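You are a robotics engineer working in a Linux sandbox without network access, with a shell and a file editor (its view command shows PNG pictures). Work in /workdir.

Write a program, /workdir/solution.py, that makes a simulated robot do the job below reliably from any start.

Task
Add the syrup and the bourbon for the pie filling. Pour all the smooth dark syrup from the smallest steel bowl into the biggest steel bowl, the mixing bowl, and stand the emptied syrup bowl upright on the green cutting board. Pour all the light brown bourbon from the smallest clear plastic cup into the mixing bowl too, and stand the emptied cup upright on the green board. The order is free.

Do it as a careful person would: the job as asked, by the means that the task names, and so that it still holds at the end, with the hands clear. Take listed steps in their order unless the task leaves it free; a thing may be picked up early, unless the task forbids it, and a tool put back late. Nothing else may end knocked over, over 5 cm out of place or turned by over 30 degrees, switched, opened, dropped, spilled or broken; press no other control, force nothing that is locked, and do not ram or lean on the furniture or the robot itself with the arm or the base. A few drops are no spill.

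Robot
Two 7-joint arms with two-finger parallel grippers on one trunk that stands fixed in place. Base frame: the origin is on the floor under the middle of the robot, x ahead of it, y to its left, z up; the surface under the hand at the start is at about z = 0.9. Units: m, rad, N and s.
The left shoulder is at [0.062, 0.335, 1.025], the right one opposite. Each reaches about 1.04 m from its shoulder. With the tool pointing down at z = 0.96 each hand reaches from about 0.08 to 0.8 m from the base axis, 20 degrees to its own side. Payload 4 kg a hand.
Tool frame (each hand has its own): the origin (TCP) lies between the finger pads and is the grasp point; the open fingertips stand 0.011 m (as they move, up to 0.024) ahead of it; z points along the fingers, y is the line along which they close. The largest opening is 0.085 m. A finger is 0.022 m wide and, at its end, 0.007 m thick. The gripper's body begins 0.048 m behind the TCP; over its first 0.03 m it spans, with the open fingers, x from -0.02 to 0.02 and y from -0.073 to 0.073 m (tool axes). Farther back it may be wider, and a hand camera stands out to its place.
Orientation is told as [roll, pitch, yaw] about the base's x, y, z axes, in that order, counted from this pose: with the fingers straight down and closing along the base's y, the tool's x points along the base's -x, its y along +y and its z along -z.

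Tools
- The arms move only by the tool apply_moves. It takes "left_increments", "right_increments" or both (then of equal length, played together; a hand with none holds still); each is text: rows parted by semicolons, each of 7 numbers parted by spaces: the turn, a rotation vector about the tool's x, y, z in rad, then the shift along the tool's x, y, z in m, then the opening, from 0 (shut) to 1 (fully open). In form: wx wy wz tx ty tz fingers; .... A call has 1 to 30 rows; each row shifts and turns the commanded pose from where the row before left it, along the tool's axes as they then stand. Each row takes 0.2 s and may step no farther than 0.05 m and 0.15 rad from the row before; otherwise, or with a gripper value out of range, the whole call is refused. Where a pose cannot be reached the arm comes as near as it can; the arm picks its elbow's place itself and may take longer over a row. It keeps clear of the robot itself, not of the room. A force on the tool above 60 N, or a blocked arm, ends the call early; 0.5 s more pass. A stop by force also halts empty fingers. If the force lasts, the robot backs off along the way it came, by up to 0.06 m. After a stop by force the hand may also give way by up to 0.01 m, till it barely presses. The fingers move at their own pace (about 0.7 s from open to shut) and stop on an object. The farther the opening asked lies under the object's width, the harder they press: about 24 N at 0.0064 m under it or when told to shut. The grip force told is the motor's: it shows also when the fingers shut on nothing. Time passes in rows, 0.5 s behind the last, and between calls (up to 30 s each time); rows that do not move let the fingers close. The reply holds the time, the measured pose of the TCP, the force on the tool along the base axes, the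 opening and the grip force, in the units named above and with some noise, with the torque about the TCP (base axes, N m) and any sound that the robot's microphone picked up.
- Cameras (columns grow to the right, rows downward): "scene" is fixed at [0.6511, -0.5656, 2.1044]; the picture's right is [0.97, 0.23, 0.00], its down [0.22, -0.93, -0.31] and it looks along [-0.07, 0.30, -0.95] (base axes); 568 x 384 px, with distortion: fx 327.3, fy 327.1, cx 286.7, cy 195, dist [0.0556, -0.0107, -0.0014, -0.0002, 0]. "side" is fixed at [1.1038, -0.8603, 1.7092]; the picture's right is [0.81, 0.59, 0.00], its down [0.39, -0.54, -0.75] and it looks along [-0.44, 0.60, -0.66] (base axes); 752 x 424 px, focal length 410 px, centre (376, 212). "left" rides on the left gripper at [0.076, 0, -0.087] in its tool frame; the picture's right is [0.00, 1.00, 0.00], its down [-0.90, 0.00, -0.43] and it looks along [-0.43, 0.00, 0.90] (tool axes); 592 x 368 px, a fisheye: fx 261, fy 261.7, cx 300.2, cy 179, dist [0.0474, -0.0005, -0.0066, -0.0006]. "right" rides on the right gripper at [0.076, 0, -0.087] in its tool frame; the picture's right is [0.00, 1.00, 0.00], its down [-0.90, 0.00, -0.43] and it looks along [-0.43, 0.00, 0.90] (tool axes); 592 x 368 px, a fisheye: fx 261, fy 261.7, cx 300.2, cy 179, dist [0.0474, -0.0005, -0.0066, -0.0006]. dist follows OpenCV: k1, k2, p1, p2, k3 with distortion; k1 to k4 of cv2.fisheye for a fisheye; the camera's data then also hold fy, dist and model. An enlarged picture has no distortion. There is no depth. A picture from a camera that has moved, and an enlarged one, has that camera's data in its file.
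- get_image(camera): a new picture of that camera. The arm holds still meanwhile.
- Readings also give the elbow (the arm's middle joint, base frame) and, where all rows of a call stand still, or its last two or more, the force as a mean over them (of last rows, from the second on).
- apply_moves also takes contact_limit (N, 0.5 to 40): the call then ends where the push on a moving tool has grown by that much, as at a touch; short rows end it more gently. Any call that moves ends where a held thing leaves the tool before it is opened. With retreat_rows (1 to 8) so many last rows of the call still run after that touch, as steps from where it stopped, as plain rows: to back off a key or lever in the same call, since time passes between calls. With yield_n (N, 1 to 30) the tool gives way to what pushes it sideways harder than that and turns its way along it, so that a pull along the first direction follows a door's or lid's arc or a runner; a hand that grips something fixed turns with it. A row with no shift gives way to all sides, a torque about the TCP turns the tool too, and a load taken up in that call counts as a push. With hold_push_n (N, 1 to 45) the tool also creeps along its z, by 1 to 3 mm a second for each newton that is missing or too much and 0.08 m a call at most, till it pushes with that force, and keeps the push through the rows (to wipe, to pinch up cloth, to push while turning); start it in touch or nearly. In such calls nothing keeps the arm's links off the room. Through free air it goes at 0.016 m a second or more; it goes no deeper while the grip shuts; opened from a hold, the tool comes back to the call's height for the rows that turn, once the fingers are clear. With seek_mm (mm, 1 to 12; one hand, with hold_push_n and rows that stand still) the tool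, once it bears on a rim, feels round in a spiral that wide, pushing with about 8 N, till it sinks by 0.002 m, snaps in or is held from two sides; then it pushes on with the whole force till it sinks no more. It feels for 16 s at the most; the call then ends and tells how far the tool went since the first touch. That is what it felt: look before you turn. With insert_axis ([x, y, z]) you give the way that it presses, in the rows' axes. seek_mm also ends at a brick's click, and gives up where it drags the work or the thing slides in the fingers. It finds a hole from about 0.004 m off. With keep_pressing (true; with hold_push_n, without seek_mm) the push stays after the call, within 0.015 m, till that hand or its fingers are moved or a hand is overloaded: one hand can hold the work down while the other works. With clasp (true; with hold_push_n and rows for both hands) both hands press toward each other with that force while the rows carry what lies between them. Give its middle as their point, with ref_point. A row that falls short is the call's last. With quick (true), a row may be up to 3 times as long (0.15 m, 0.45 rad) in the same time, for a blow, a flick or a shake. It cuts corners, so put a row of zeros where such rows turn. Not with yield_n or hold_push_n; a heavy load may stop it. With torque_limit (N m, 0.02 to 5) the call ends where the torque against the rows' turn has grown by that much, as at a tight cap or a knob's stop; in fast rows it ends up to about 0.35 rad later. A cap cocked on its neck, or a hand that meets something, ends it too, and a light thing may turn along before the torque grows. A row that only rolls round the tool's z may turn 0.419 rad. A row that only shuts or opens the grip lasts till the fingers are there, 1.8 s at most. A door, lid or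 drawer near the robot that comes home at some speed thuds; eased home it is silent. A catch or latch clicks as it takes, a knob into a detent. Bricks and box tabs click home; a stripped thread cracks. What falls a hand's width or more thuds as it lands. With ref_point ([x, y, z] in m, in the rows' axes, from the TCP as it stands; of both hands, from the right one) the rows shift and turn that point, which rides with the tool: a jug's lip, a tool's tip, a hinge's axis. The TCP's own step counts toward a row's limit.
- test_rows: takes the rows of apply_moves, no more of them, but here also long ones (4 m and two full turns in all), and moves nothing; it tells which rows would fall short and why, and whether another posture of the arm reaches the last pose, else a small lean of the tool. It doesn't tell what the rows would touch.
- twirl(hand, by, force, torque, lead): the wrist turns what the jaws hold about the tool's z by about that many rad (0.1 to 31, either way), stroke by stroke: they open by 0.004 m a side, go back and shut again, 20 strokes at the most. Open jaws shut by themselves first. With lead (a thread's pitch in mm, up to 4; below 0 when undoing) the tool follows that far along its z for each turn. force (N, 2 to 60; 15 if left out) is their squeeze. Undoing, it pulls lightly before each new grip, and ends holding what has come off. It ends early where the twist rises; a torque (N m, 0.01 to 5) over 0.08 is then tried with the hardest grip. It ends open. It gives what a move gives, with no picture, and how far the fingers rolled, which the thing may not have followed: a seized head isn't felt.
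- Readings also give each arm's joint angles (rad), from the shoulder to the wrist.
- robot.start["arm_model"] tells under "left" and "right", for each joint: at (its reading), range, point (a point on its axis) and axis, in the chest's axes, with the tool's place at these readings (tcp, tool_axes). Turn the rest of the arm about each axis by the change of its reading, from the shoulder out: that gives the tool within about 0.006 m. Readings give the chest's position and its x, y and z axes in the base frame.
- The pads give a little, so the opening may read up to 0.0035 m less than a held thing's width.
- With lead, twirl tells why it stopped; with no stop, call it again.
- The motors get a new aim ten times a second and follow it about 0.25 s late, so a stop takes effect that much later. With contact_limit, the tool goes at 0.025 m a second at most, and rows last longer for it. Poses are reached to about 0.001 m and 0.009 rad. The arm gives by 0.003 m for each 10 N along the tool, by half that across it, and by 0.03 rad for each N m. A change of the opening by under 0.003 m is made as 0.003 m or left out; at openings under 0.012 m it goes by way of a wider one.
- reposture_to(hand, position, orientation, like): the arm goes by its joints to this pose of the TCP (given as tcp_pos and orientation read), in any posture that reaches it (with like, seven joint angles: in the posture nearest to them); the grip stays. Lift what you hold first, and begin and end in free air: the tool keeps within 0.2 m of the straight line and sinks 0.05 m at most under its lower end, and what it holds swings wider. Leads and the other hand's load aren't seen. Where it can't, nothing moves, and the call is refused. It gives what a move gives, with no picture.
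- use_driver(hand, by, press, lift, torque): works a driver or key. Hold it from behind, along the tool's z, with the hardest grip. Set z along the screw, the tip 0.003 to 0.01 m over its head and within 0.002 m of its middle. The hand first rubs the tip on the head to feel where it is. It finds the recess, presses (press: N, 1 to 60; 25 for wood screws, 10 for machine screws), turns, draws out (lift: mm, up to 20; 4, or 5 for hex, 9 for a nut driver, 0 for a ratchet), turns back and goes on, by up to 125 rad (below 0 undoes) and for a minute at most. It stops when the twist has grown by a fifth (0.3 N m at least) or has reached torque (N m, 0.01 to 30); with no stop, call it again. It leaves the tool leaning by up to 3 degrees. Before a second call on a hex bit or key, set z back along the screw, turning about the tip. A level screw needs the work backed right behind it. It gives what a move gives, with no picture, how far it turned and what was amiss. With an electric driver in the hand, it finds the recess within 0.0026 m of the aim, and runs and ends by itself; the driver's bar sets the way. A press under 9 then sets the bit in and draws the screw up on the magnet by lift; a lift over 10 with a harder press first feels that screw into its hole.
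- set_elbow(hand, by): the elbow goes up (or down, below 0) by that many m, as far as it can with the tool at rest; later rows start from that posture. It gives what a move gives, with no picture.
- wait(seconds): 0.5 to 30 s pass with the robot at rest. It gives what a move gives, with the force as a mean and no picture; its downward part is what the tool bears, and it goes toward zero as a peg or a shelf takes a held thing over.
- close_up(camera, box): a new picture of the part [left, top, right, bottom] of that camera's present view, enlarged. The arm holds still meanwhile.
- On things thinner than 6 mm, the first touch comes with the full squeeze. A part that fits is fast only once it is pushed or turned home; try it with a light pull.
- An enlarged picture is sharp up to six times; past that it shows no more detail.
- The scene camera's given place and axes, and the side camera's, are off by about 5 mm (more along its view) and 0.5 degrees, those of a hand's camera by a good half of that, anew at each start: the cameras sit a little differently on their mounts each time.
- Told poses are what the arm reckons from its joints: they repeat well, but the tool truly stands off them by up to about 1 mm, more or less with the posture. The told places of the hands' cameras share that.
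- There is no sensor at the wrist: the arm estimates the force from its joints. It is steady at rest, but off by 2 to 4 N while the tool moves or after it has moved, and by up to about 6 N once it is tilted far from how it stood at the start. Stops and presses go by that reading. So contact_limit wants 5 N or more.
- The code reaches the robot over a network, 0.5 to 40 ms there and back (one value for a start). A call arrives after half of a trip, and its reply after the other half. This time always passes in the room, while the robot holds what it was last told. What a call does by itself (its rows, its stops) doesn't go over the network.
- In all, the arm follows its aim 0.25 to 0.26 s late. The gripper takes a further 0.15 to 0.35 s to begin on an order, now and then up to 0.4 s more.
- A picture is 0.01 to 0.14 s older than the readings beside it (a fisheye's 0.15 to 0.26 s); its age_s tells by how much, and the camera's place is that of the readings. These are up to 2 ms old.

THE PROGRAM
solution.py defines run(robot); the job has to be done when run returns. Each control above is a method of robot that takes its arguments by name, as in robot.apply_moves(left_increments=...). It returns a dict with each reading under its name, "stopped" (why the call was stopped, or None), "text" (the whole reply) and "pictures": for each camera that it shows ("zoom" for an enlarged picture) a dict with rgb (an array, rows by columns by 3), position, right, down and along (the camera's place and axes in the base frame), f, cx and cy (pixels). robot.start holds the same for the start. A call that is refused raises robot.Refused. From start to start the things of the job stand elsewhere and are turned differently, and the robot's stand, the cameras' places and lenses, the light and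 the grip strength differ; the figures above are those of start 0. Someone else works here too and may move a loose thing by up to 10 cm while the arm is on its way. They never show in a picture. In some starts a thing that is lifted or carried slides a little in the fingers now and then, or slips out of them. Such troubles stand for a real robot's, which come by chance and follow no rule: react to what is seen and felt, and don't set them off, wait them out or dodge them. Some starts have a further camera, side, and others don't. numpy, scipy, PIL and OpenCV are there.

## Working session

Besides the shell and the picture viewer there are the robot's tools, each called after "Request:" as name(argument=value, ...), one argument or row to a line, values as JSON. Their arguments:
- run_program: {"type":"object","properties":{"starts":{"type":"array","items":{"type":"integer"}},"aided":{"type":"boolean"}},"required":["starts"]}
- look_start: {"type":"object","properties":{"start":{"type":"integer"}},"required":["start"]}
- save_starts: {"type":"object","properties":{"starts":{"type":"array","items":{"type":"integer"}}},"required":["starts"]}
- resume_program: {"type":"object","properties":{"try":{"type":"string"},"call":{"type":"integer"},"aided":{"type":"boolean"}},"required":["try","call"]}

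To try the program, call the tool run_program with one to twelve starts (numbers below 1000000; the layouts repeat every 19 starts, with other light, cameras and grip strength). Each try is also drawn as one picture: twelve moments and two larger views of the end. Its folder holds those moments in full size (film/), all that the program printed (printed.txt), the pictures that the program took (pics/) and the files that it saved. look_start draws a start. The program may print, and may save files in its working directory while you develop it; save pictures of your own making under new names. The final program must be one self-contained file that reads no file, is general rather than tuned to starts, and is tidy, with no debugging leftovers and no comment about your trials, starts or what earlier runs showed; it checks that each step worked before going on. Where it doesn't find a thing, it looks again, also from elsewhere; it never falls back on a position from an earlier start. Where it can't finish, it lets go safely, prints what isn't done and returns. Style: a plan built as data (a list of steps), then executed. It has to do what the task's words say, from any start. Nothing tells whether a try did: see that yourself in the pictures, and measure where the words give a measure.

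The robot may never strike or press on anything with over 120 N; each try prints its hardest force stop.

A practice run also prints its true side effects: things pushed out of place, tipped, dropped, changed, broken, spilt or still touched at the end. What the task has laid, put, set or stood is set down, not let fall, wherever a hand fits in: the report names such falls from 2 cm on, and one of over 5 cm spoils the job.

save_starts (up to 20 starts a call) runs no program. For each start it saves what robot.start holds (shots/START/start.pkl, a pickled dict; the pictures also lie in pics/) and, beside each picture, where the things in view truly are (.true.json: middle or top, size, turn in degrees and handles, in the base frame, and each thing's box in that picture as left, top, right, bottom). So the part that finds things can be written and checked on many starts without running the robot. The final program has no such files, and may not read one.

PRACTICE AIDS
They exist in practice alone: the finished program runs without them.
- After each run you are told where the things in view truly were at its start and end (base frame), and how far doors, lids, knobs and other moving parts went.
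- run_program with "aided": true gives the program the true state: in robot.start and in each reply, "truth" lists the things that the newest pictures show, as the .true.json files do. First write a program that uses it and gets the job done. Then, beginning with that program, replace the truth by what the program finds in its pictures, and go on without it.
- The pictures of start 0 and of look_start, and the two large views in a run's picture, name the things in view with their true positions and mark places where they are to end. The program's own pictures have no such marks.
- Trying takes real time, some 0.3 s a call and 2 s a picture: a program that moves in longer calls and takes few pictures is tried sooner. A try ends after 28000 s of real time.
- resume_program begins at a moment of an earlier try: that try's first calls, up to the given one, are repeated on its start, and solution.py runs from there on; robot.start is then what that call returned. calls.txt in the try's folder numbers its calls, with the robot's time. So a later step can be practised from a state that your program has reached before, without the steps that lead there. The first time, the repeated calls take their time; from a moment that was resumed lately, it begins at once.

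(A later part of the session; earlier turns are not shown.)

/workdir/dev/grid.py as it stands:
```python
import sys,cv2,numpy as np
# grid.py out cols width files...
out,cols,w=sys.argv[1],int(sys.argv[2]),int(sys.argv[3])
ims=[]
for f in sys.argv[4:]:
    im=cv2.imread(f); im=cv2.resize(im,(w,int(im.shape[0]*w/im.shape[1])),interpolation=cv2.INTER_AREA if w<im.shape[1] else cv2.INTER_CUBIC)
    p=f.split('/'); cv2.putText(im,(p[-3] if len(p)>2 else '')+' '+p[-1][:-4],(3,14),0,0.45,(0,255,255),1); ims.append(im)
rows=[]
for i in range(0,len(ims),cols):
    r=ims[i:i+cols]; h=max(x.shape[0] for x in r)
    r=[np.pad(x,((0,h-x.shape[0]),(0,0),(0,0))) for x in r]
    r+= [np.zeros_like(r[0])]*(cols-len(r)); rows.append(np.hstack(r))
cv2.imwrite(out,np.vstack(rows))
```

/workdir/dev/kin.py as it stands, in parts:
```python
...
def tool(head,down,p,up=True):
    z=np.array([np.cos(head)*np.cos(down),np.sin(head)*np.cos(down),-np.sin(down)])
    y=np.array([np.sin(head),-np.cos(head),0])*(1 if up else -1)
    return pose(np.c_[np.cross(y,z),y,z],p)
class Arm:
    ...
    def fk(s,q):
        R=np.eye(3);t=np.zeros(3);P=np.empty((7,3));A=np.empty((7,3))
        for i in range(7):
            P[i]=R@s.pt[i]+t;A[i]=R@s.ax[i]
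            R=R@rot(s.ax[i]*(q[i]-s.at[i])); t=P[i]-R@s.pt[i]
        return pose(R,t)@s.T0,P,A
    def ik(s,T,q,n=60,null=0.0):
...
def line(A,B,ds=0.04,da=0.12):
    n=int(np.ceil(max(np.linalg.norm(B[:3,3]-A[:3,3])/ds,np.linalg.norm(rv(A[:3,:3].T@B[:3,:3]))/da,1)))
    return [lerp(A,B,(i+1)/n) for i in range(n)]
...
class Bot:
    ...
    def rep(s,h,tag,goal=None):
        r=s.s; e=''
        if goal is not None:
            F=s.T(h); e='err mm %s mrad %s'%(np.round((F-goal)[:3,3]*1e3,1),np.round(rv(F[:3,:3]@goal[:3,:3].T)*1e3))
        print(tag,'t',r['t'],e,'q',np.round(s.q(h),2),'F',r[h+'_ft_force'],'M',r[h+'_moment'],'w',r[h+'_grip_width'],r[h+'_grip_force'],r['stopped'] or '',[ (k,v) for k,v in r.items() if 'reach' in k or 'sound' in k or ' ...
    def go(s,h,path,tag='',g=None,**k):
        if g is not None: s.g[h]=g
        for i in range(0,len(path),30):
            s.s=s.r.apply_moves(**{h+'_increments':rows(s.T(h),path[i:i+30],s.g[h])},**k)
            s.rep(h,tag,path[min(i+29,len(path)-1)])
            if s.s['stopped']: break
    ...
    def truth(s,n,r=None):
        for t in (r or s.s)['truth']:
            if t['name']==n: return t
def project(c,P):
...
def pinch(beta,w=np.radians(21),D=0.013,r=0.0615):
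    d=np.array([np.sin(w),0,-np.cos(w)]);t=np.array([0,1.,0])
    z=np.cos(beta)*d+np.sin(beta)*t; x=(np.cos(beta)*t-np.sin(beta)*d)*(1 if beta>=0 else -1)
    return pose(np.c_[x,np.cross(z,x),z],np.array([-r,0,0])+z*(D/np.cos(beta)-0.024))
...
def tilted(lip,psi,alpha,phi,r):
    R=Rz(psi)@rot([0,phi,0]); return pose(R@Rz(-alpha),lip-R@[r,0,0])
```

View /workdir/dev/v.png

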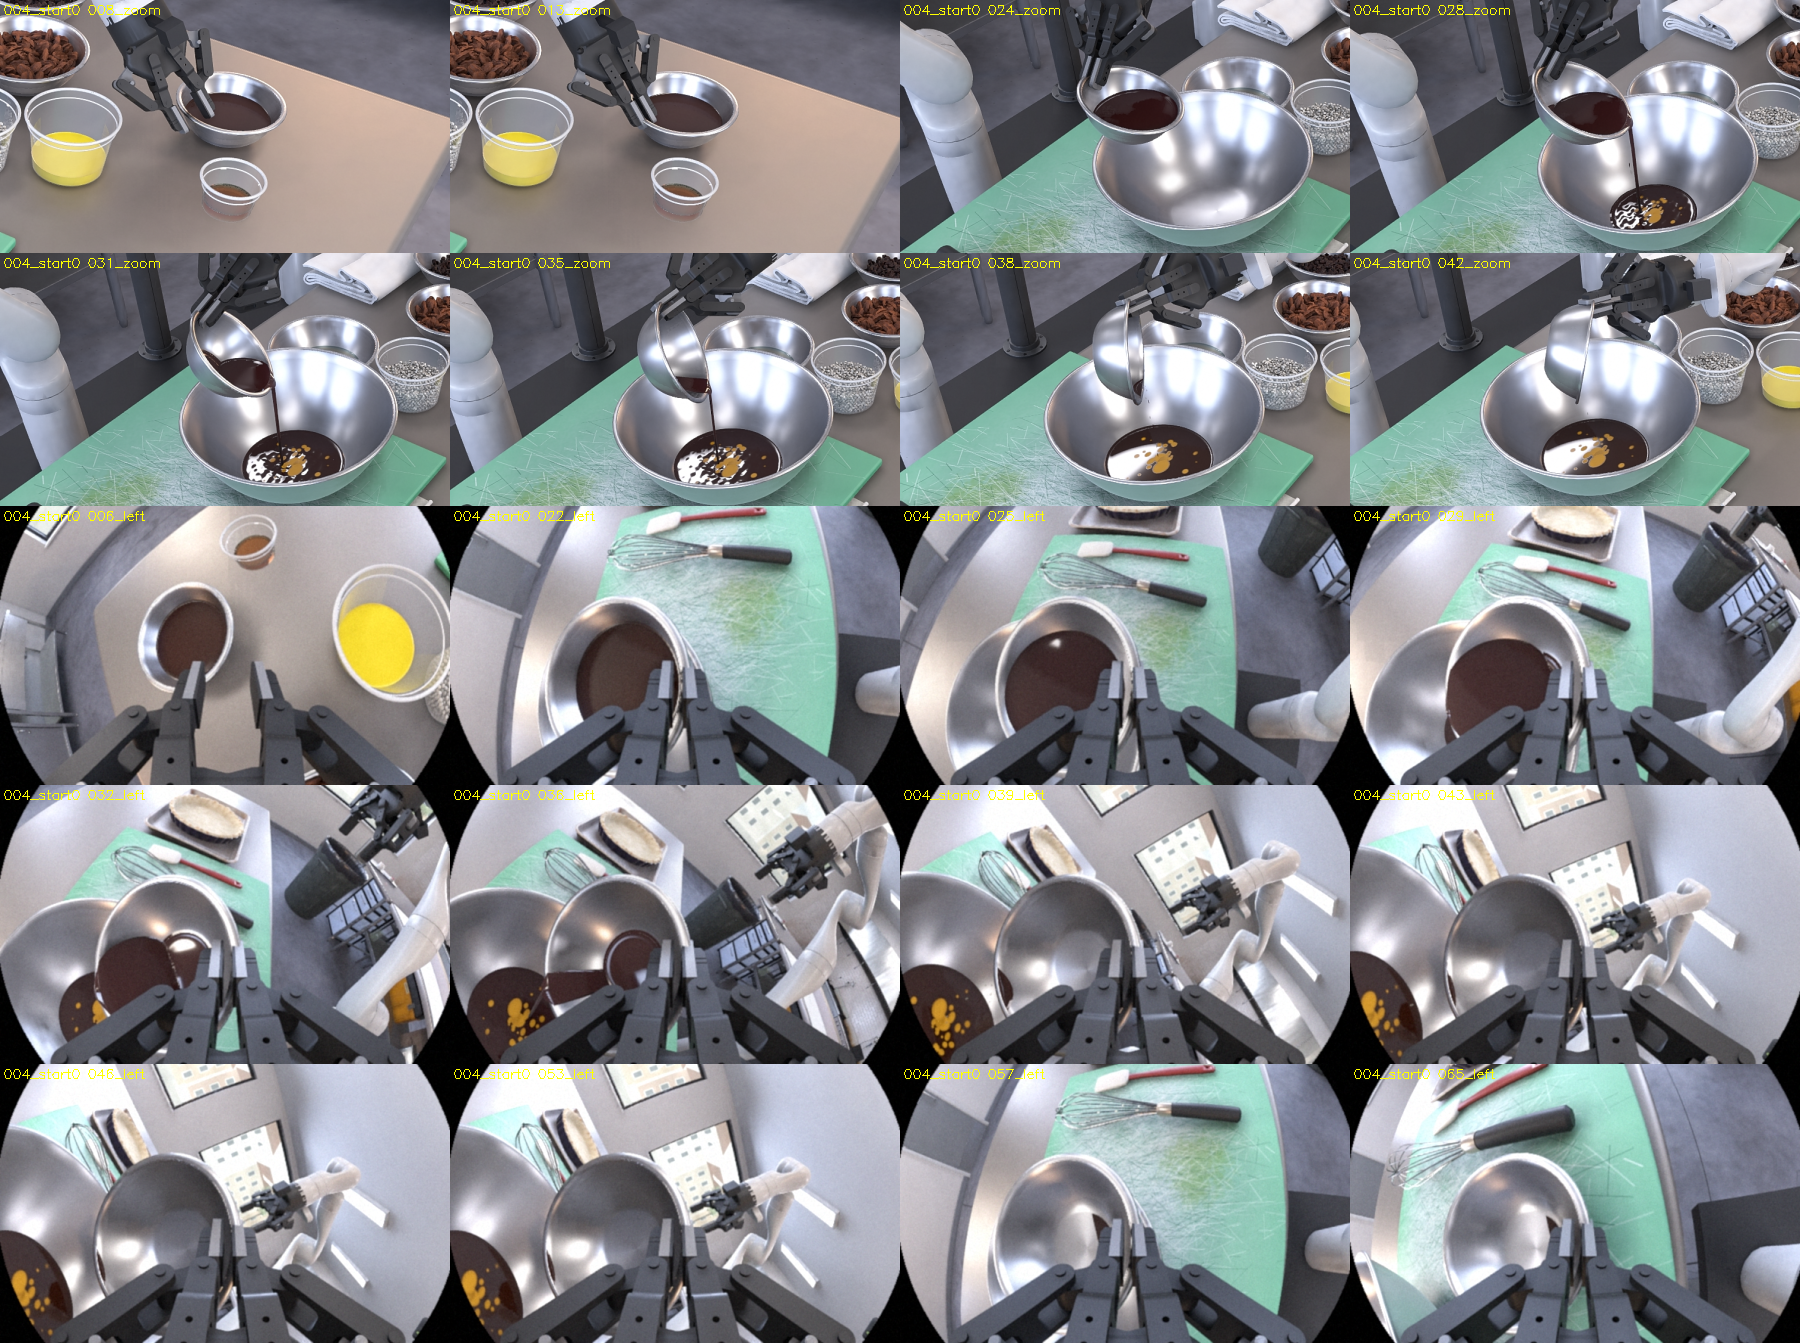

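```bash
cd /workdir; P=runs/004_start0/pics; python3 dev/grid.py dev/v.png 3 600 $P/070_zoom.png $P/069_left.png $P/053_left.png
cat > dev/null.py <<'E'
from kin import *
import pickle
D=np.radians
st=pickle.load(open('../shots/0/start.pkl','rb')); A=Arm(st,'left')
G=pinch(D(-40)); M=np.array([0.525,-0.248]); psi=D(35); al=D(25)
def P(phi):
    lip=np.r_[M[:2]-0.02*np.array([np.cos(psi),np.sin(psi)]),np.interp(phi,[0,60,105],[1.10,1.06,1.04])]
    return tilted(lip,psi,al,D(phi),0.065)@G
q=np.array([ 0.96,0.49,-0.27,1.32,0.4,0.6,0.14])
for phi in range(0,106):
    q,e=A.ik(P(phi),q)
    if phi in(0,20,35,50,70,90,105): print(phi,np.round(q,2),np.round(A.fk(q)[1][3],2))
q=np.array([ 0.28,0.11,0.01,1.86,0.59,0.38,-0.73])
for T in line(tool(0,D(40),[0.62,0.24,1.12]),tool(0.1,D(25),[0.80,0.15,1.04]),0.005): q,e=A.ik(T,q)
print(np.round(q,2))
E
cd dev; python3 null.py
```

```text
0 [ 0.97  0.5  -0.26  1.31  0.41  0.61  0.13] [0.18 0.17 1.4 ]
20 [ 0.63  0.52 -0.56  1.31  0.07  0.56  0.34] [0.23 0.21 1.39]
35 [ 0.38  0.59 -0.8   1.31 -0.15  0.55  0.47] [0.28 0.25 1.38]
50 [ 0.18  0.72 -1.02  1.32 -0.31  0.54  0.57] [0.33 0.29 1.34]
70 [ 0.01  0.95 -1.24  1.34 -0.45  0.53  0.68] [0.4  0.34 1.27]
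90 [-0.07  1.21 -1.4   1.35 -0.57  0.54  0.76] [0.45 0.37 1.18]
105 [-0.1   1.42 -1.5   1.36 -0.65  0.54  0.81] [0.47 0.38 1.1 ]
[ 1.02  0.87  1.08  1.59  1.21 -0.14 -1.97]
```

View /workdir/dev/v.png

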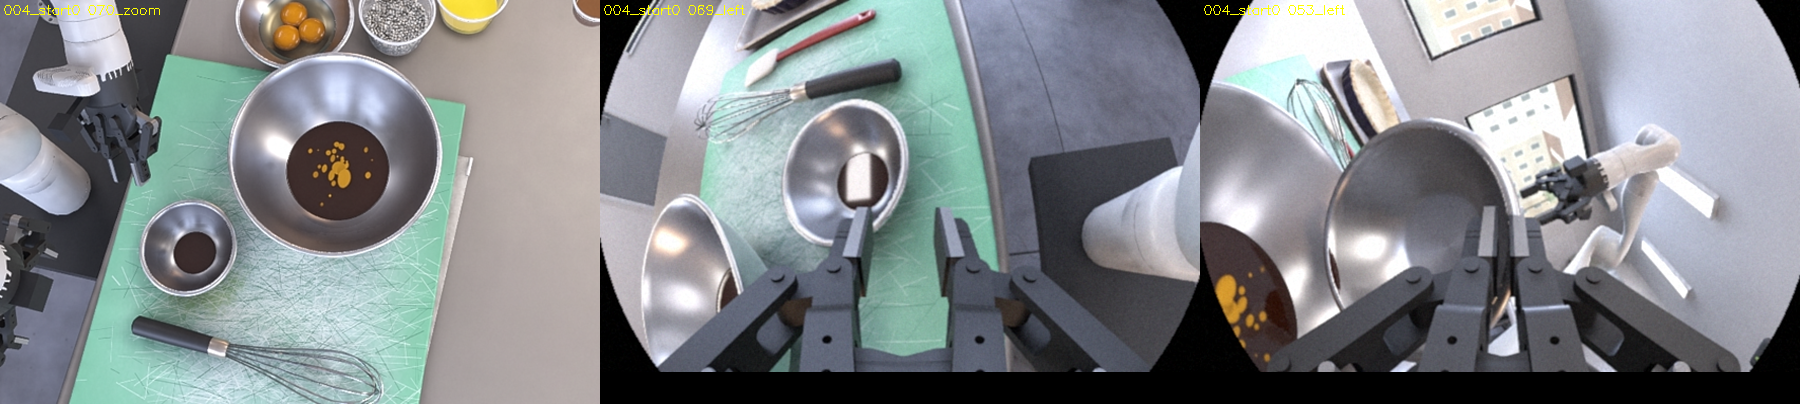

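```bash
cd /workdir; sed -n 30,46p runs/004_start0/calls.txt | tr '\n' ';'; cat > solution.py <<'E'
import sys; sys.path.insert(0,'/workdir/dev')
from kin import *
D=np.radians
def run(robot):
    b=Bot(robot); h='left'; b.g[h]=0; print(robot.start.keys())
    M=np.array([0.525,-0.248]); G=pinch(D(-40)); psi=D(35); al=D(25)
    def P(phi):
        lip=np.r_[M[:2]-0.02*np.array([np.cos(psi),np.sin(psi)]),np.interp(phi,[0,60,105,140],[1.10,1.06,1.04,1.11])]
        return tilted(lip,psi,al,D(phi),0.065)@G
    b.s=robot.set_elbow(hand=h,by=0.25); b.rep(h,'elbow'); print(b.s['left_elbow'])
    last=105
    for phi in (112,120,130,140):
        b.go(h,[P(x) for x in np.linspace(last,phi,5)[1:]],'tilt%d'%phi); last=phi
        b.s=robot.wait(seconds=3); r=robot.close_up(camera=h,box=[80,100,330,350]); print(b.truth('syrup bowl',r),b.s['left_elbow'])
    b.go(h,[P(x) for x in np.linspace(140,0,31)[1:]],'back'); b.s=robot.wait(seconds=3)
    robot.close_up(camera=h,box=[80,100,330,350])
    robot.close_up(camera='scene',box=[200,150,350,270])
E
```

```text
30 37.2 s close_up;31 37.3 s get_image;32 39.8 s apply_moves;33 39.8 s close_up;34 39.8 s get_image;35 42.3 s apply_moves;36 42.3 s close_up;37 42.3 s get_image;38 45.8 s wait;39 45.8 s close_up;40 45.8 s get_image;41 49.4 s wait;42 49.4 s close_up;43 49.4 s get_image;44 52.9 s wait;45 52.9 s close_up;46 52.9 s get_image;
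```

Request:
resume_program(
  try="004_start0",
  call=38,
  aided=true,
)

```text
start 0: the program ran to its end; ended at 79 s after 17 calls; force stops 0; side effects: syrup bowl is still touched; picture: runs/005_start0/film.png
truly, at the start (base frame, m): syrup bowl middle [0.793, 0.238, 0.924], turned -93.0 degrees; mixing bowl middle [0.525, -0.248, 0.969], turned 90.0 degrees; green cutting board top [0.467, -0.414, 0.914], turned 90.0 degrees; portion cup middle [0.855, 0.101, 0.923], turned 119.0 degrees; egg bowl middle [0.408, -0.03, 0.929], turned 90.0 degrees; egg yolk middle [0.396, -0.05, 0.909]; egg yolk middle [0.397, -0.009, 0.909]; egg yolk middle [0.432, -0.03, 0.909]; pecan bowl middle [0.52, 0.195, 0.926], turned 90.0 degrees; side towel middle [0.275, 0.301, 0.919], its own corners [[0.189, 0.183, 0.932], [0.227, 0.198, 0.925], [0.308, 0.196, 0.932], [0.302, 0.191, 0.927]], 15% lying open; sugar cup middle [0.56, 0.002, 0.938], turned 90.0 degrees; chocolate chip bowl middle [0.438, 0.354, 0.929], turned 90.0 degrees
truly, at the end (base frame, m): syrup bowl middle [0.454, -0.3, 1.075], turned -143.0 degrees; mixing bowl middle [0.525, -0.248, 0.969], turned 90.0 degrees; green cutting board top [0.467, -0.414, 0.914], turned 90.0 degrees; portion cup middle [0.855, 0.101, 0.923], turned 119.0 degrees; cutting board middle [0.467, -0.414, 0.908], turned 92.0 degrees; non-slip mat middle [0.514, -0.385, 0.901], turned 91.0 degrees; balloon whisk middle [0.479, -0.533, 0.942], turned -2.0 degrees; egg yolk middle [0.396, -0.05, 0.909]; egg bowl middle [0.408, -0.03, 0.929], turned 90.0 degrees; egg yolk middle [0.432, -0.03, 0.909]; egg yolk middle [0.397, -0.009, 0.909]; sugar cup middle [0.559, 0.0, 0.938], turned 91.0 degrees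; rubber spatula middle [0.472, -0.649, 0.92], turned 2.0 degrees
dict_keys(['stopped', 'text', 't', 'left_tcp_pos', 'left_orientation', 'left_ft_force', 'left_mean force', 'left_moment', 'left_grip_width', 'left_grip_force', 'left_joint angles', 'left_elbow', 'right_tcp_pos', 'right_orientation', 'right_ft_force', 'right_mean force', 'right_moment', 'right_grip_width', 'right_grip_force', 'right_joint angles', 'right_elbow', 'chest position', 'chest axes', 'truth', 'pictures', 'arm_model'])
elbow t 49.6  q [ 0.4   0.88 -0.08  1.39 -1.87  1.45  1.13] F [7.8, 5.7, -0.9] M [-0.11, -0.06, -0.73] w 0.0057 22.7  [('left hand out of reach, approached as far as the arm can', 'row 1')]
[0.3611, 0.2071, 1.292]
tilt112 t 50.9 err mm [0.7 0.7 0.5] mrad [-6. -1. -2.] q [ 0.37  0.92 -0.13  1.38 -1.92  1.49  1.09] F [6.3, 4.9, -1.2] M [-0.4, -0.09, -0.66] w 0.0057 21.7  []
{'name': 'syrup bowl', 'centre': [0.516, -0.258, 1.124], 'size': [0.125, 0.125, 0.049], 'yaw': 36.0, 'tilt': 109, 'foot_top_z': [1.057, 1.191]} [0.374, 0.2139, 1.279]
tilt120 t 55.8 err mm [0.7 0.9 0.2] mrad [ 7. -0.  1.] q [ 0.34  0.95 -0.17  1.39 -1.97  1.52  1.03] F [6.7, 4.1, -1.5] M [-0.26, -0.25, -0.84] w 0.0057 22.7  []
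{'name': 'syrup bowl', 'centre': [0.523, -0.253, 1.138], 'size': [0.125, 0.125, 0.049], 'yaw': 34.0, 'tilt': 117, 'foot_top_z': [1.07, 1.206]} [0.383, 0.2189, 1.2699]
tilt130 t 60.6 err mm [0.3 0.7 0.1] mrad [ 1. -6. -1.] q [ 0.32  1.   -0.24  1.4  -2.05  1.56  0.99] F [7.9, 4.3, -0.8] M [-0.13, -0.3, -0.83] w 0.0057 22.6  []
{'name': 'syrup bowl', 'centre': [0.533, -0.245, 1.154], 'size': [0.125, 0.125, 0.049], 'yaw': 35.0, 'tilt': 126, 'foot_top_z': [1.089, 1.22]} [0.397, 0.2251, 1.254]
tilt140 t 65.4 err mm [0.1 1.6 3.7] mrad [-2. -8.  3.] q [ 0.3   1.03 -0.31  1.43 -2.14  1.58  0.95] F [7.0, 5.0, -1.9] M [-0.15, -0.4, -0.87] w 0.0057 22.4  []
{'name': 'syrup bowl', 'centre': [0.542, -0.238, 1.172], 'size': [0.125, 0.125, 0.049], 'yaw': 36.0, 'tilt': 136, 'foot_top_z': [1.111, 1.234]} [0.4059, 0.2289, 1.2421]
back t 75.5 err mm [-1.8 -0.3 -2.4] mrad [ 4.  6. -1.] q [ 1.49  0.52  0.6   1.34 -0.42  0.61  0.72] F [0.8, 5.1, -0.9] M [-0.55, 0.4, -0.3] w 0.0057 22.0  []
```

```bash
cd /workdir; R=$(ls -d runs/* | tail -1); python3 dev/grid.py dev/v.png 3 500 $R/pics/*zoom.png
```

```text
(no output)
```

View /workdir/dev/v.png

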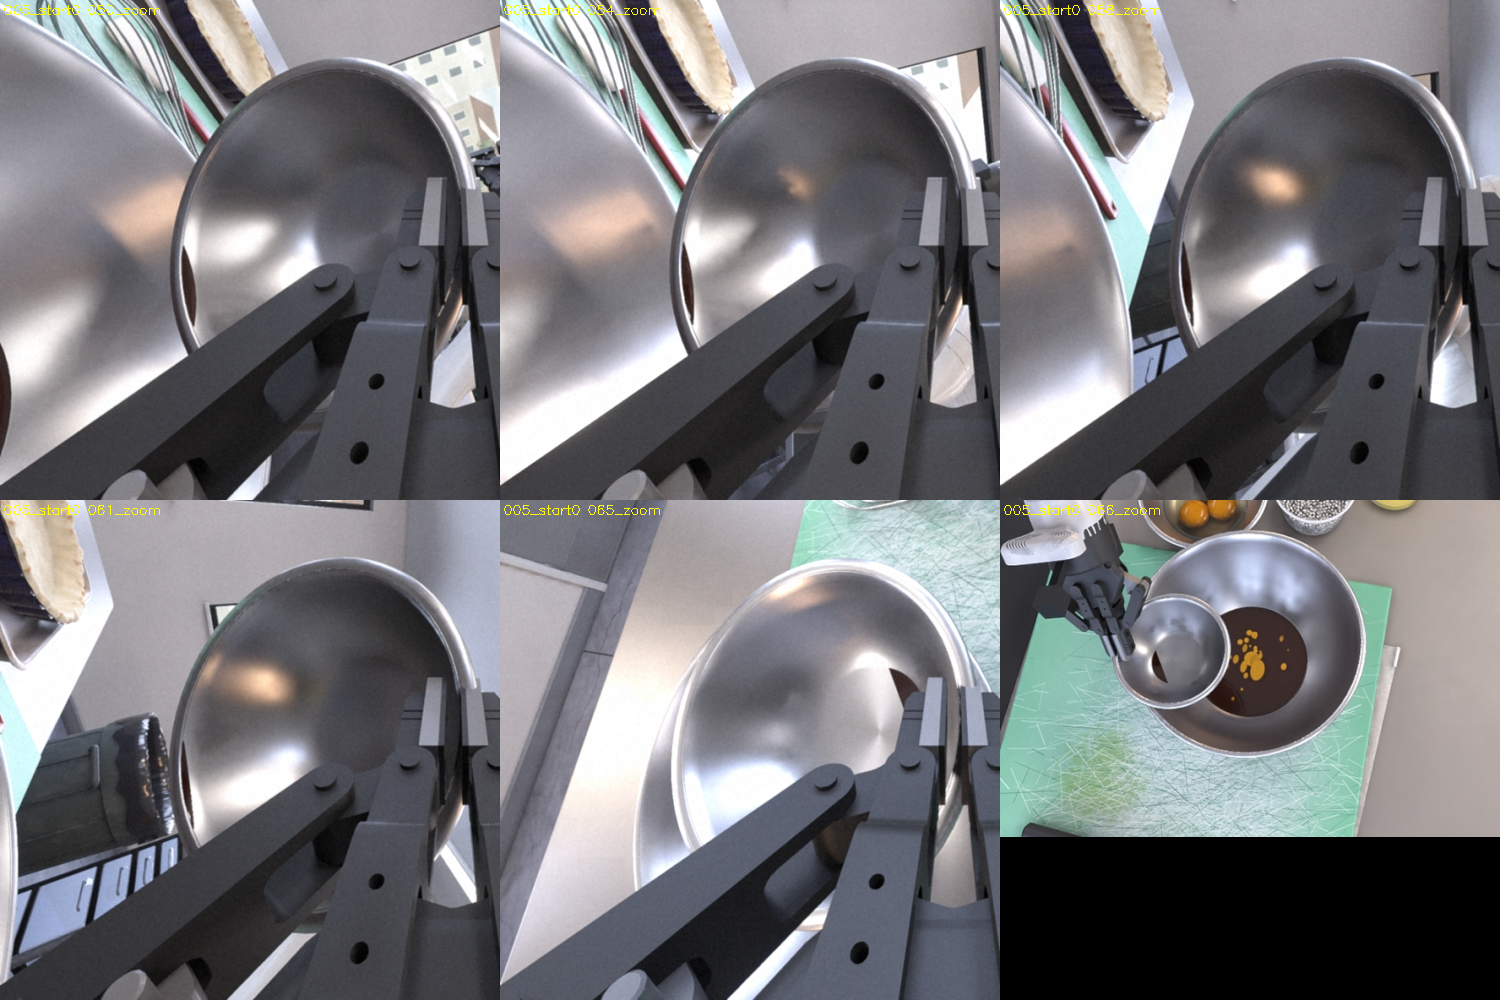

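```bash
cd /workdir/dev; cat > ring0.py <<'E'
from kin import *
import pickle,json,time
def flat(pic,z,lo,hi,res):
    xs=np.arange(lo[0],hi[0],res);ys=np.arange(lo[1],hi[1],res)
    X,Y=np.meshgrid(xs,ys,indexing='ij'); uv=project(pic,np.stack([X,Y,0*X+z],-1)).astype(np.float32)-0.5
    return cv2.remap(pic['rgb'],uv[...,0],uv[...,1],cv2.INTER_CUBIC,borderMode=cv2.BORDER_REPLICATE)
def field(im,c=0.03,s=0.8):
    L=np.log(cv2.GaussianBlur(im.astype(np.float32),(0,0),s)+25)
    gx=cv2.Sobel(L,-1,0,1)/8;gy=cv2.Sobel(L,-1,1,0)/8
    a=(gx*gx-gy*gy).mean(2);b=(2*gx*gy).mean(2);n=(gx*gx+gy*gy).mean(2)+c*c
    return a/n,b/n
def score(f,r,w):
    n=int(r+3*w)+1;X,Y=np.mgrid[-n:n+1,-n:n+1];k=np.exp(-0.5*((np.hypot(X,Y)-r)/w)**2);k/=k.sum();t=2*np.arctan2(Y,X)
    return cv2.filter2D(f[0],-1,k*np.cos(t))+cv2.filter2D(f[1],-1,k*np.sin(t))
if __name__=='__main__':
  for s in range(19):
    st=pickle.load(open(f'../shots/{s}/start.pkl','rb')); pic=st['pictures']['scene']
    T={t['name']:t for t in json.load(open(f'../shots/{s}/pics/000_scene.true.json'))['things']}
    lo=np.array([0.1,-0.85]);hi=[1.2,0.6];res=0.002;out=f'{s:2d}'
    for n,r,z in [('mixing bowl',0.143,1.022),('syrup bowl',0.065,0.947),('portion cup',0.035,0.945)]:
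        f=field(flat(pic,z,lo,hi,res)); S=score(f,r/res,1.5); c=np.array(T[n]['centre'][:2])
        ij=np.round((c-lo)/res).astype(int); sub=S[ij[0]-12:ij[0]+13,ij[1]-12:ij[1]+13]; k=np.unravel_index(sub.argmax(),sub.shape); best=sub.max()
        p=ij+k-12; rs=np.arange(r-0.008,r+0.009,0.001); rb=rs[np.argmax([score([x[max(0,p[0]-90):p[0]+91,p[1]-90:p[1]+91] for x in f],q/res,1.5)[88:93,88:93].max() for q in rs])]
        S2=S.copy();S2[ij[0]-15:ij[0]+16,ij[1]-15:ij[1]+16]=0; o=np.array(np.unravel_index(S2.argmax(),S.shape))*res+lo
        out+=f' | {best:.2f} err {np.round((p*res+lo-c)*1e3)} r {rb:.3f} other {S2.max():.2f} {np.round(o,2)}'
    print(out)
E
python3 ring0.py
```

```text
 0 | 0.76 err [7. 2.] r 0.142 other 0.41 [ 0.54 -0.85] | 0.74 err [ 3. 10.] r 0.060 other 0.61 [0.56 0.02] | 0.58 err [5. 9.] r 0.037 other 0.67 [0.67 0.06]
 1 | 0.74 err [9. 8.] r 0.139 other 0.28 [ 0.55 -0.81] | 0.82 err [ 9. 11.] r 0.062 other 0.52 [0.46 0.35] | 0.73 err [12.  6.] r 0.029 other 0.41 [0.67 0.06]
 2 | 0.69 err [-1. -8.] r 0.137 other 0.33 [ 0.5  -0.85] | 0.76 err [ -8. -16.] r 0.059 other 0.54 [ 0.34 -0.06] | 0.66 err [ -3. -11.] r 0.028 other 0.66 [0.61 0.04]
 3 | 0.76 err [ 9. 14.] r 0.141 other 0.30 [ 0.55 -0.85] | 0.76 err [10. 22.] r 0.063 other 0.62 [0.57 0.02] | 0.57 err [10. 16.] r 0.036 other 0.70 [0.67 0.07]
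 4 | 0.69 err [1. 6.] r 0.137 other 0.41 [ 0.5  -0.85] | 0.79 err [ 2. -2.] r 0.060 other 0.50 [0.49 0.15] | 0.74 err [-1. -3.] r 0.029 other 0.50 [0.62 0.02]
 5 | 0.69 err [-3.  6.] r 0.137 other 0.40 [ 0.54 -0.82] | 0.79 err [-6.  1.] r 0.061 other 0.50 [0.45 0.39] | 0.68 err [-6.  3.] r 0.028 other 0.47 [0.67 0.12]
 6 | 0.72 err [-3.  0.] r 0.138 other 0.28 [0.38 0.06] | 0.78 err [-2.  0.] r 0.060 other 0.52 [0.39 0.  ] | 0.62 err [ 0. -2.] r 0.028 other 0.62 [0.66 0.1 ]
 7 | 0.71 err [15.  2.] r 0.138 other 0.31 [ 0.55 -0.83] | 0.78 err [11. -3.] r 0.064 other 0.55 [0.57 0.  ] | 0.73 err [19.  0.] r 0.028 other 0.61 [0.68 0.06]
 8 | 0.73 err [-5.  4.] r 0.138 other 0.29 [ 0.53 -0.81] | 0.74 err [-6.  6.] r 0.060 other 0.55 [ 0.55 -0.03] | 0.65 err [-3.  4.] r 0.036 other 0.71 [0.66 0.01]
 9 | 0.70 err [-7. -2.] r 0.139 other 0.37 [ 0.47 -0.85] | 0.81 err [-11.  -6.] r 0.061 other 0.52 [ 0.5  -0.06] | 0.68 err [-9. -9.] r 0.028 other 0.43 [0.59 0.01]
10 | 0.74 err [7. 4.] r 0.141 other 0.42 [ 0.53 -0.85] | 0.72 err [0. 7.] r 0.059 other 0.55 [0.57 0.01] | 0.50 err [7. 8.] r 0.036 other 0.66 [0.67 0.06]
11 | 0.74 err [-9.  0.] r 0.138 other 0.28 [ 0.52 -0.8 ] | 0.73 err [-8. -3.] r 0.059 other 0.58 [ 0.55 -0.04] | 0.40 err [-13. -16.] r 0.030 other 0.70 [0.66 0.  ]
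12 | 0.67 err [-1. 10.] r 0.137 other 0.44 [ 0.53 -0.82] | 0.78 err [-8.  4.] r 0.060 other 0.53 [0.45 0.39] | 0.65 err [-1.  6.] r 0.028 other 0.47 [0.66 0.12]
13 | 0.73 err [ 9. -4.] r 0.139 other 0.32 [ 0.55 -0.84] | 0.81 err [10. -7.] r 0.061 other 0.48 [0.54 0.14] | 0.77 err [ 11. -11.] r 0.029 other 0.43 [0.69 0.01]
14 | 0.71 err [-13.   6.] r 0.137 other 0.28 [ 0.49 -0.81] | 0.78 err [-13.  -1.] r 0.060 other 0.52 [0.39 0.34] | 0.72 err [-13.   5.] r 0.028 other 0.52 [0.61 0.06]
15 | 0.73 err [ 3. -8.] r 0.141 other 0.26 [ 0.33 -0.07] | 0.76 err [-2. -5.] r 0.060 other 0.58 [ 0.51 -0.05] | 0.61 err [ 7. -6.] r 0.029 other 0.69 [ 0.62 -0.  ]
16 | 0.70 err [-7. 10.] r 0.137 other 0.32 [ 0.6  -0.83] | 0.76 err [-9.  5.] r 0.060 other 0.57 [0.57 0.15] | 0.73 err [-4. 11.] r 0.028 other 0.63 [0.71 0.02]
17 | 0.68 err [-7.  2.] r 0.137 other 0.40 [ 0.5  -0.85] | 0.77 err [-6. -3.] r 0.060 other 0.55 [0.4  0.29] | 0.74 err [-8. -2.] r 0.028 other 0.58 [0.61 0.01]
18 | 0.72 err [7. 0.] r 0.141 other 0.36 [ 0.55 -0.85] | 0.76 err [ 6. -5.] r 0.061 other 0.56 [0.56 0.  ] | 0.71 err [9. 0.] r 0.028 other 0.69 [0.67 0.05]
```

```bash
cd /workdir/dev; cat > ring1.py <<'E'
from ring0 import *
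import sys
from scipy.ndimage import maximum_filter
lo=np.array([0.1,-0.85]);hi=[1.2,0.6];res=0.002
def score4(f,r,w):
    # weakest opposite... mean of sector scores, soft minimum
    n=int(r+3*w)+1;X,Y=np.mgrid[-n:n+1,-n:n+1];k=np.exp(-0.5*((np.hypot(X,Y)-r)/w)**2);t=np.arctan2(Y,X);out=[]
    for a in np.arange(6)*np.pi/3:
        kk=k*np.maximum(0,np.cos(t-a)-0.6);kk/=kk.sum()
        out.append(cv2.filter2D(f[0],-1,kk*np.cos(2*t))+cv2.filter2D(f[1],-1,kk*np.sin(2*t)))
    out=np.sort(out,0); return out[1:4].mean(0)
def peaks(S,r,thr):
    ij=np.argwhere((S==maximum_filter(S,15))&(S>thr)); return [(float(S[i,j]),np.array([i,j])*res+lo,r) for i,j in ij]
o=[]
for s in range(19):
    st=pickle.load(open(f'../shots/{s}/start.pkl','rb')); pic=st['pictures']['scene']
    T={t['name']:t for t in json.load(open(f'../shots/{s}/pics/000_scene.true.json'))['things']}
    im=flat(pic,0.96,lo,hi,res); f=field(im); t0=time.time(); c=[]
    for r in np.arange(0.048,0.096,0.004): c+=peaks(score(f,r/res,1.5),r,0.45)
    keep=[]
    for sc,p,r in sorted(c,key=lambda x:-x[0]-3*x[2]):
        if all(np.linalg.norm(p-k[1])>0.75*(r+k[2]) for k in keep): keep.append((sc,p,r))
    f=field(flat(pic,0.945,lo,hi,res)); cups=[x for x in sorted(peaks(score(f,0.034/res,1.5),0.034,0.25),key=lambda x:-x[0]) if all(np.linalg.norm(x[1]-k[1])>k[2]+0.015 for k in keep)][:4]
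    print(s,' '.join('%.2f/%d'%(k[0],k[2]*1e3) for k in keep),'| cups',' '.join('%.2f%s'%(k[0],'*' if np.linalg.norm(k[1]-T['portion cup']['centre'][:2])<0.03 else '') for k in cups),round(time.time()-t0,2))
    for sc,p,r in keep: cv2.circle(im,tuple(int(v) for v in ((p-lo)/res)[::-1]),int(r/res),(255,0,0),2)
    for sc,p,r in cups: cv2.circle(im,tuple(int(v) for v in ((p-lo)/res)[::-1]),int(r/res),(0,0,255),2)
    o.append(cv2.resize(im[...,::-1],None,fx=0.5,fy=0.5,interpolation=cv2.INTER_AREA))
o.append(0*o[0]); cv2.imwrite('v.png',np.vstack([np.hstack(o[i:i+5]) for i in range(0,20,5)]))
E
python3 ring1.py
```

```text
0 0.81/80 0.76/84 0.78/60 0.67/88 0.74/60 0.66/56 | cups 0.55* 0.41 0.38 0.31 0.53
1 0.83/80 0.79/84 0.78/84 0.83/60 0.79/56 0.75/60 | cups 0.75* 0.37 0.35 0.33 0.52
2 0.80/80 0.77/84 0.76/84 0.81/60 0.76/60 0.75/56 | cups 0.65* 0.41 0.39 0.36 0.52
3 0.80/80 0.75/88 0.71/84 0.77/64 0.73/60 0.68/56 | cups 0.55* 0.41 0.41 0.41 0.52
4 0.82/76 0.85/60 0.76/84 0.74/84 0.79/56 0.70/60 | cups 0.76* 0.38 0.35 0.34 0.61
5 0.83/76 0.85/60 0.78/84 0.76/84 0.81/56 0.73/60 | cups 0.69* 0.42 0.41 0.35 0.55
6 0.82/76 0.83/60 0.76/84 0.74/84 0.73/56 0.72/60 0.51/60 | cups 0.61* 0.42 0.40 0.37 0.59
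7 0.78/84 0.79/80 0.76/84 0.79/64 0.77/60 0.76/56 | cups 0.76* 0.41 0.38 0.37 0.56
8 0.79/80 0.76/88 0.72/84 0.78/60 0.75/60 0.69/56 | cups 0.63* 0.42 0.40 0.38 0.51
9 0.84/76 0.86/60 0.76/84 0.79/52 0.75/60 0.63/84 | cups 0.68* 0.38 0.38 0.37 0.52
10 0.78/80 0.74/84 0.70/88 0.77/60 0.72/60 0.66/56 | cups 0.49* 0.41 0.37 0.36 0.55
11 0.81/76 0.76/84 0.74/84 0.78/60 0.76/60 0.69/60 | cups 0.44* 0.42 0.41 0.39 0.5
12 0.84/76 0.78/84 0.84/60 0.74/84 0.80/48 0.74/60 0.48/60 | cups 0.64* 0.38 0.34 0.33 0.57
13 0.82/80 0.79/84 0.78/84 0.85/60 0.81/56 0.72/60 | cups 0.79* 0.39 0.36 0.34 0.55
14 0.83/76 0.85/60 0.74/84 0.73/84 0.78/56 0.71/60 | cups 0.73* 0.39 0.35 0.34 0.57
15 0.79/80 0.76/84 0.73/84 0.79/60 0.74/60 0.73/56 | cups 0.59* 0.37 0.34 0.33 0.57
16 0.82/80 0.76/84 0.76/84 0.82/60 0.76/60 0.70/60 | cups 0.75* 0.41 0.39 0.34 0.57
17 0.83/76 0.85/60 0.75/84 0.74/84 0.77/60 0.68/60 | cups 0.76* 0.41 0.37 0.35 0.57
18 0.81/80 0.71/88 0.79/60 0.70/84 0.76/60 0.74/56 | cups 0.71* 0.39 0.38 0.33 0.54
```

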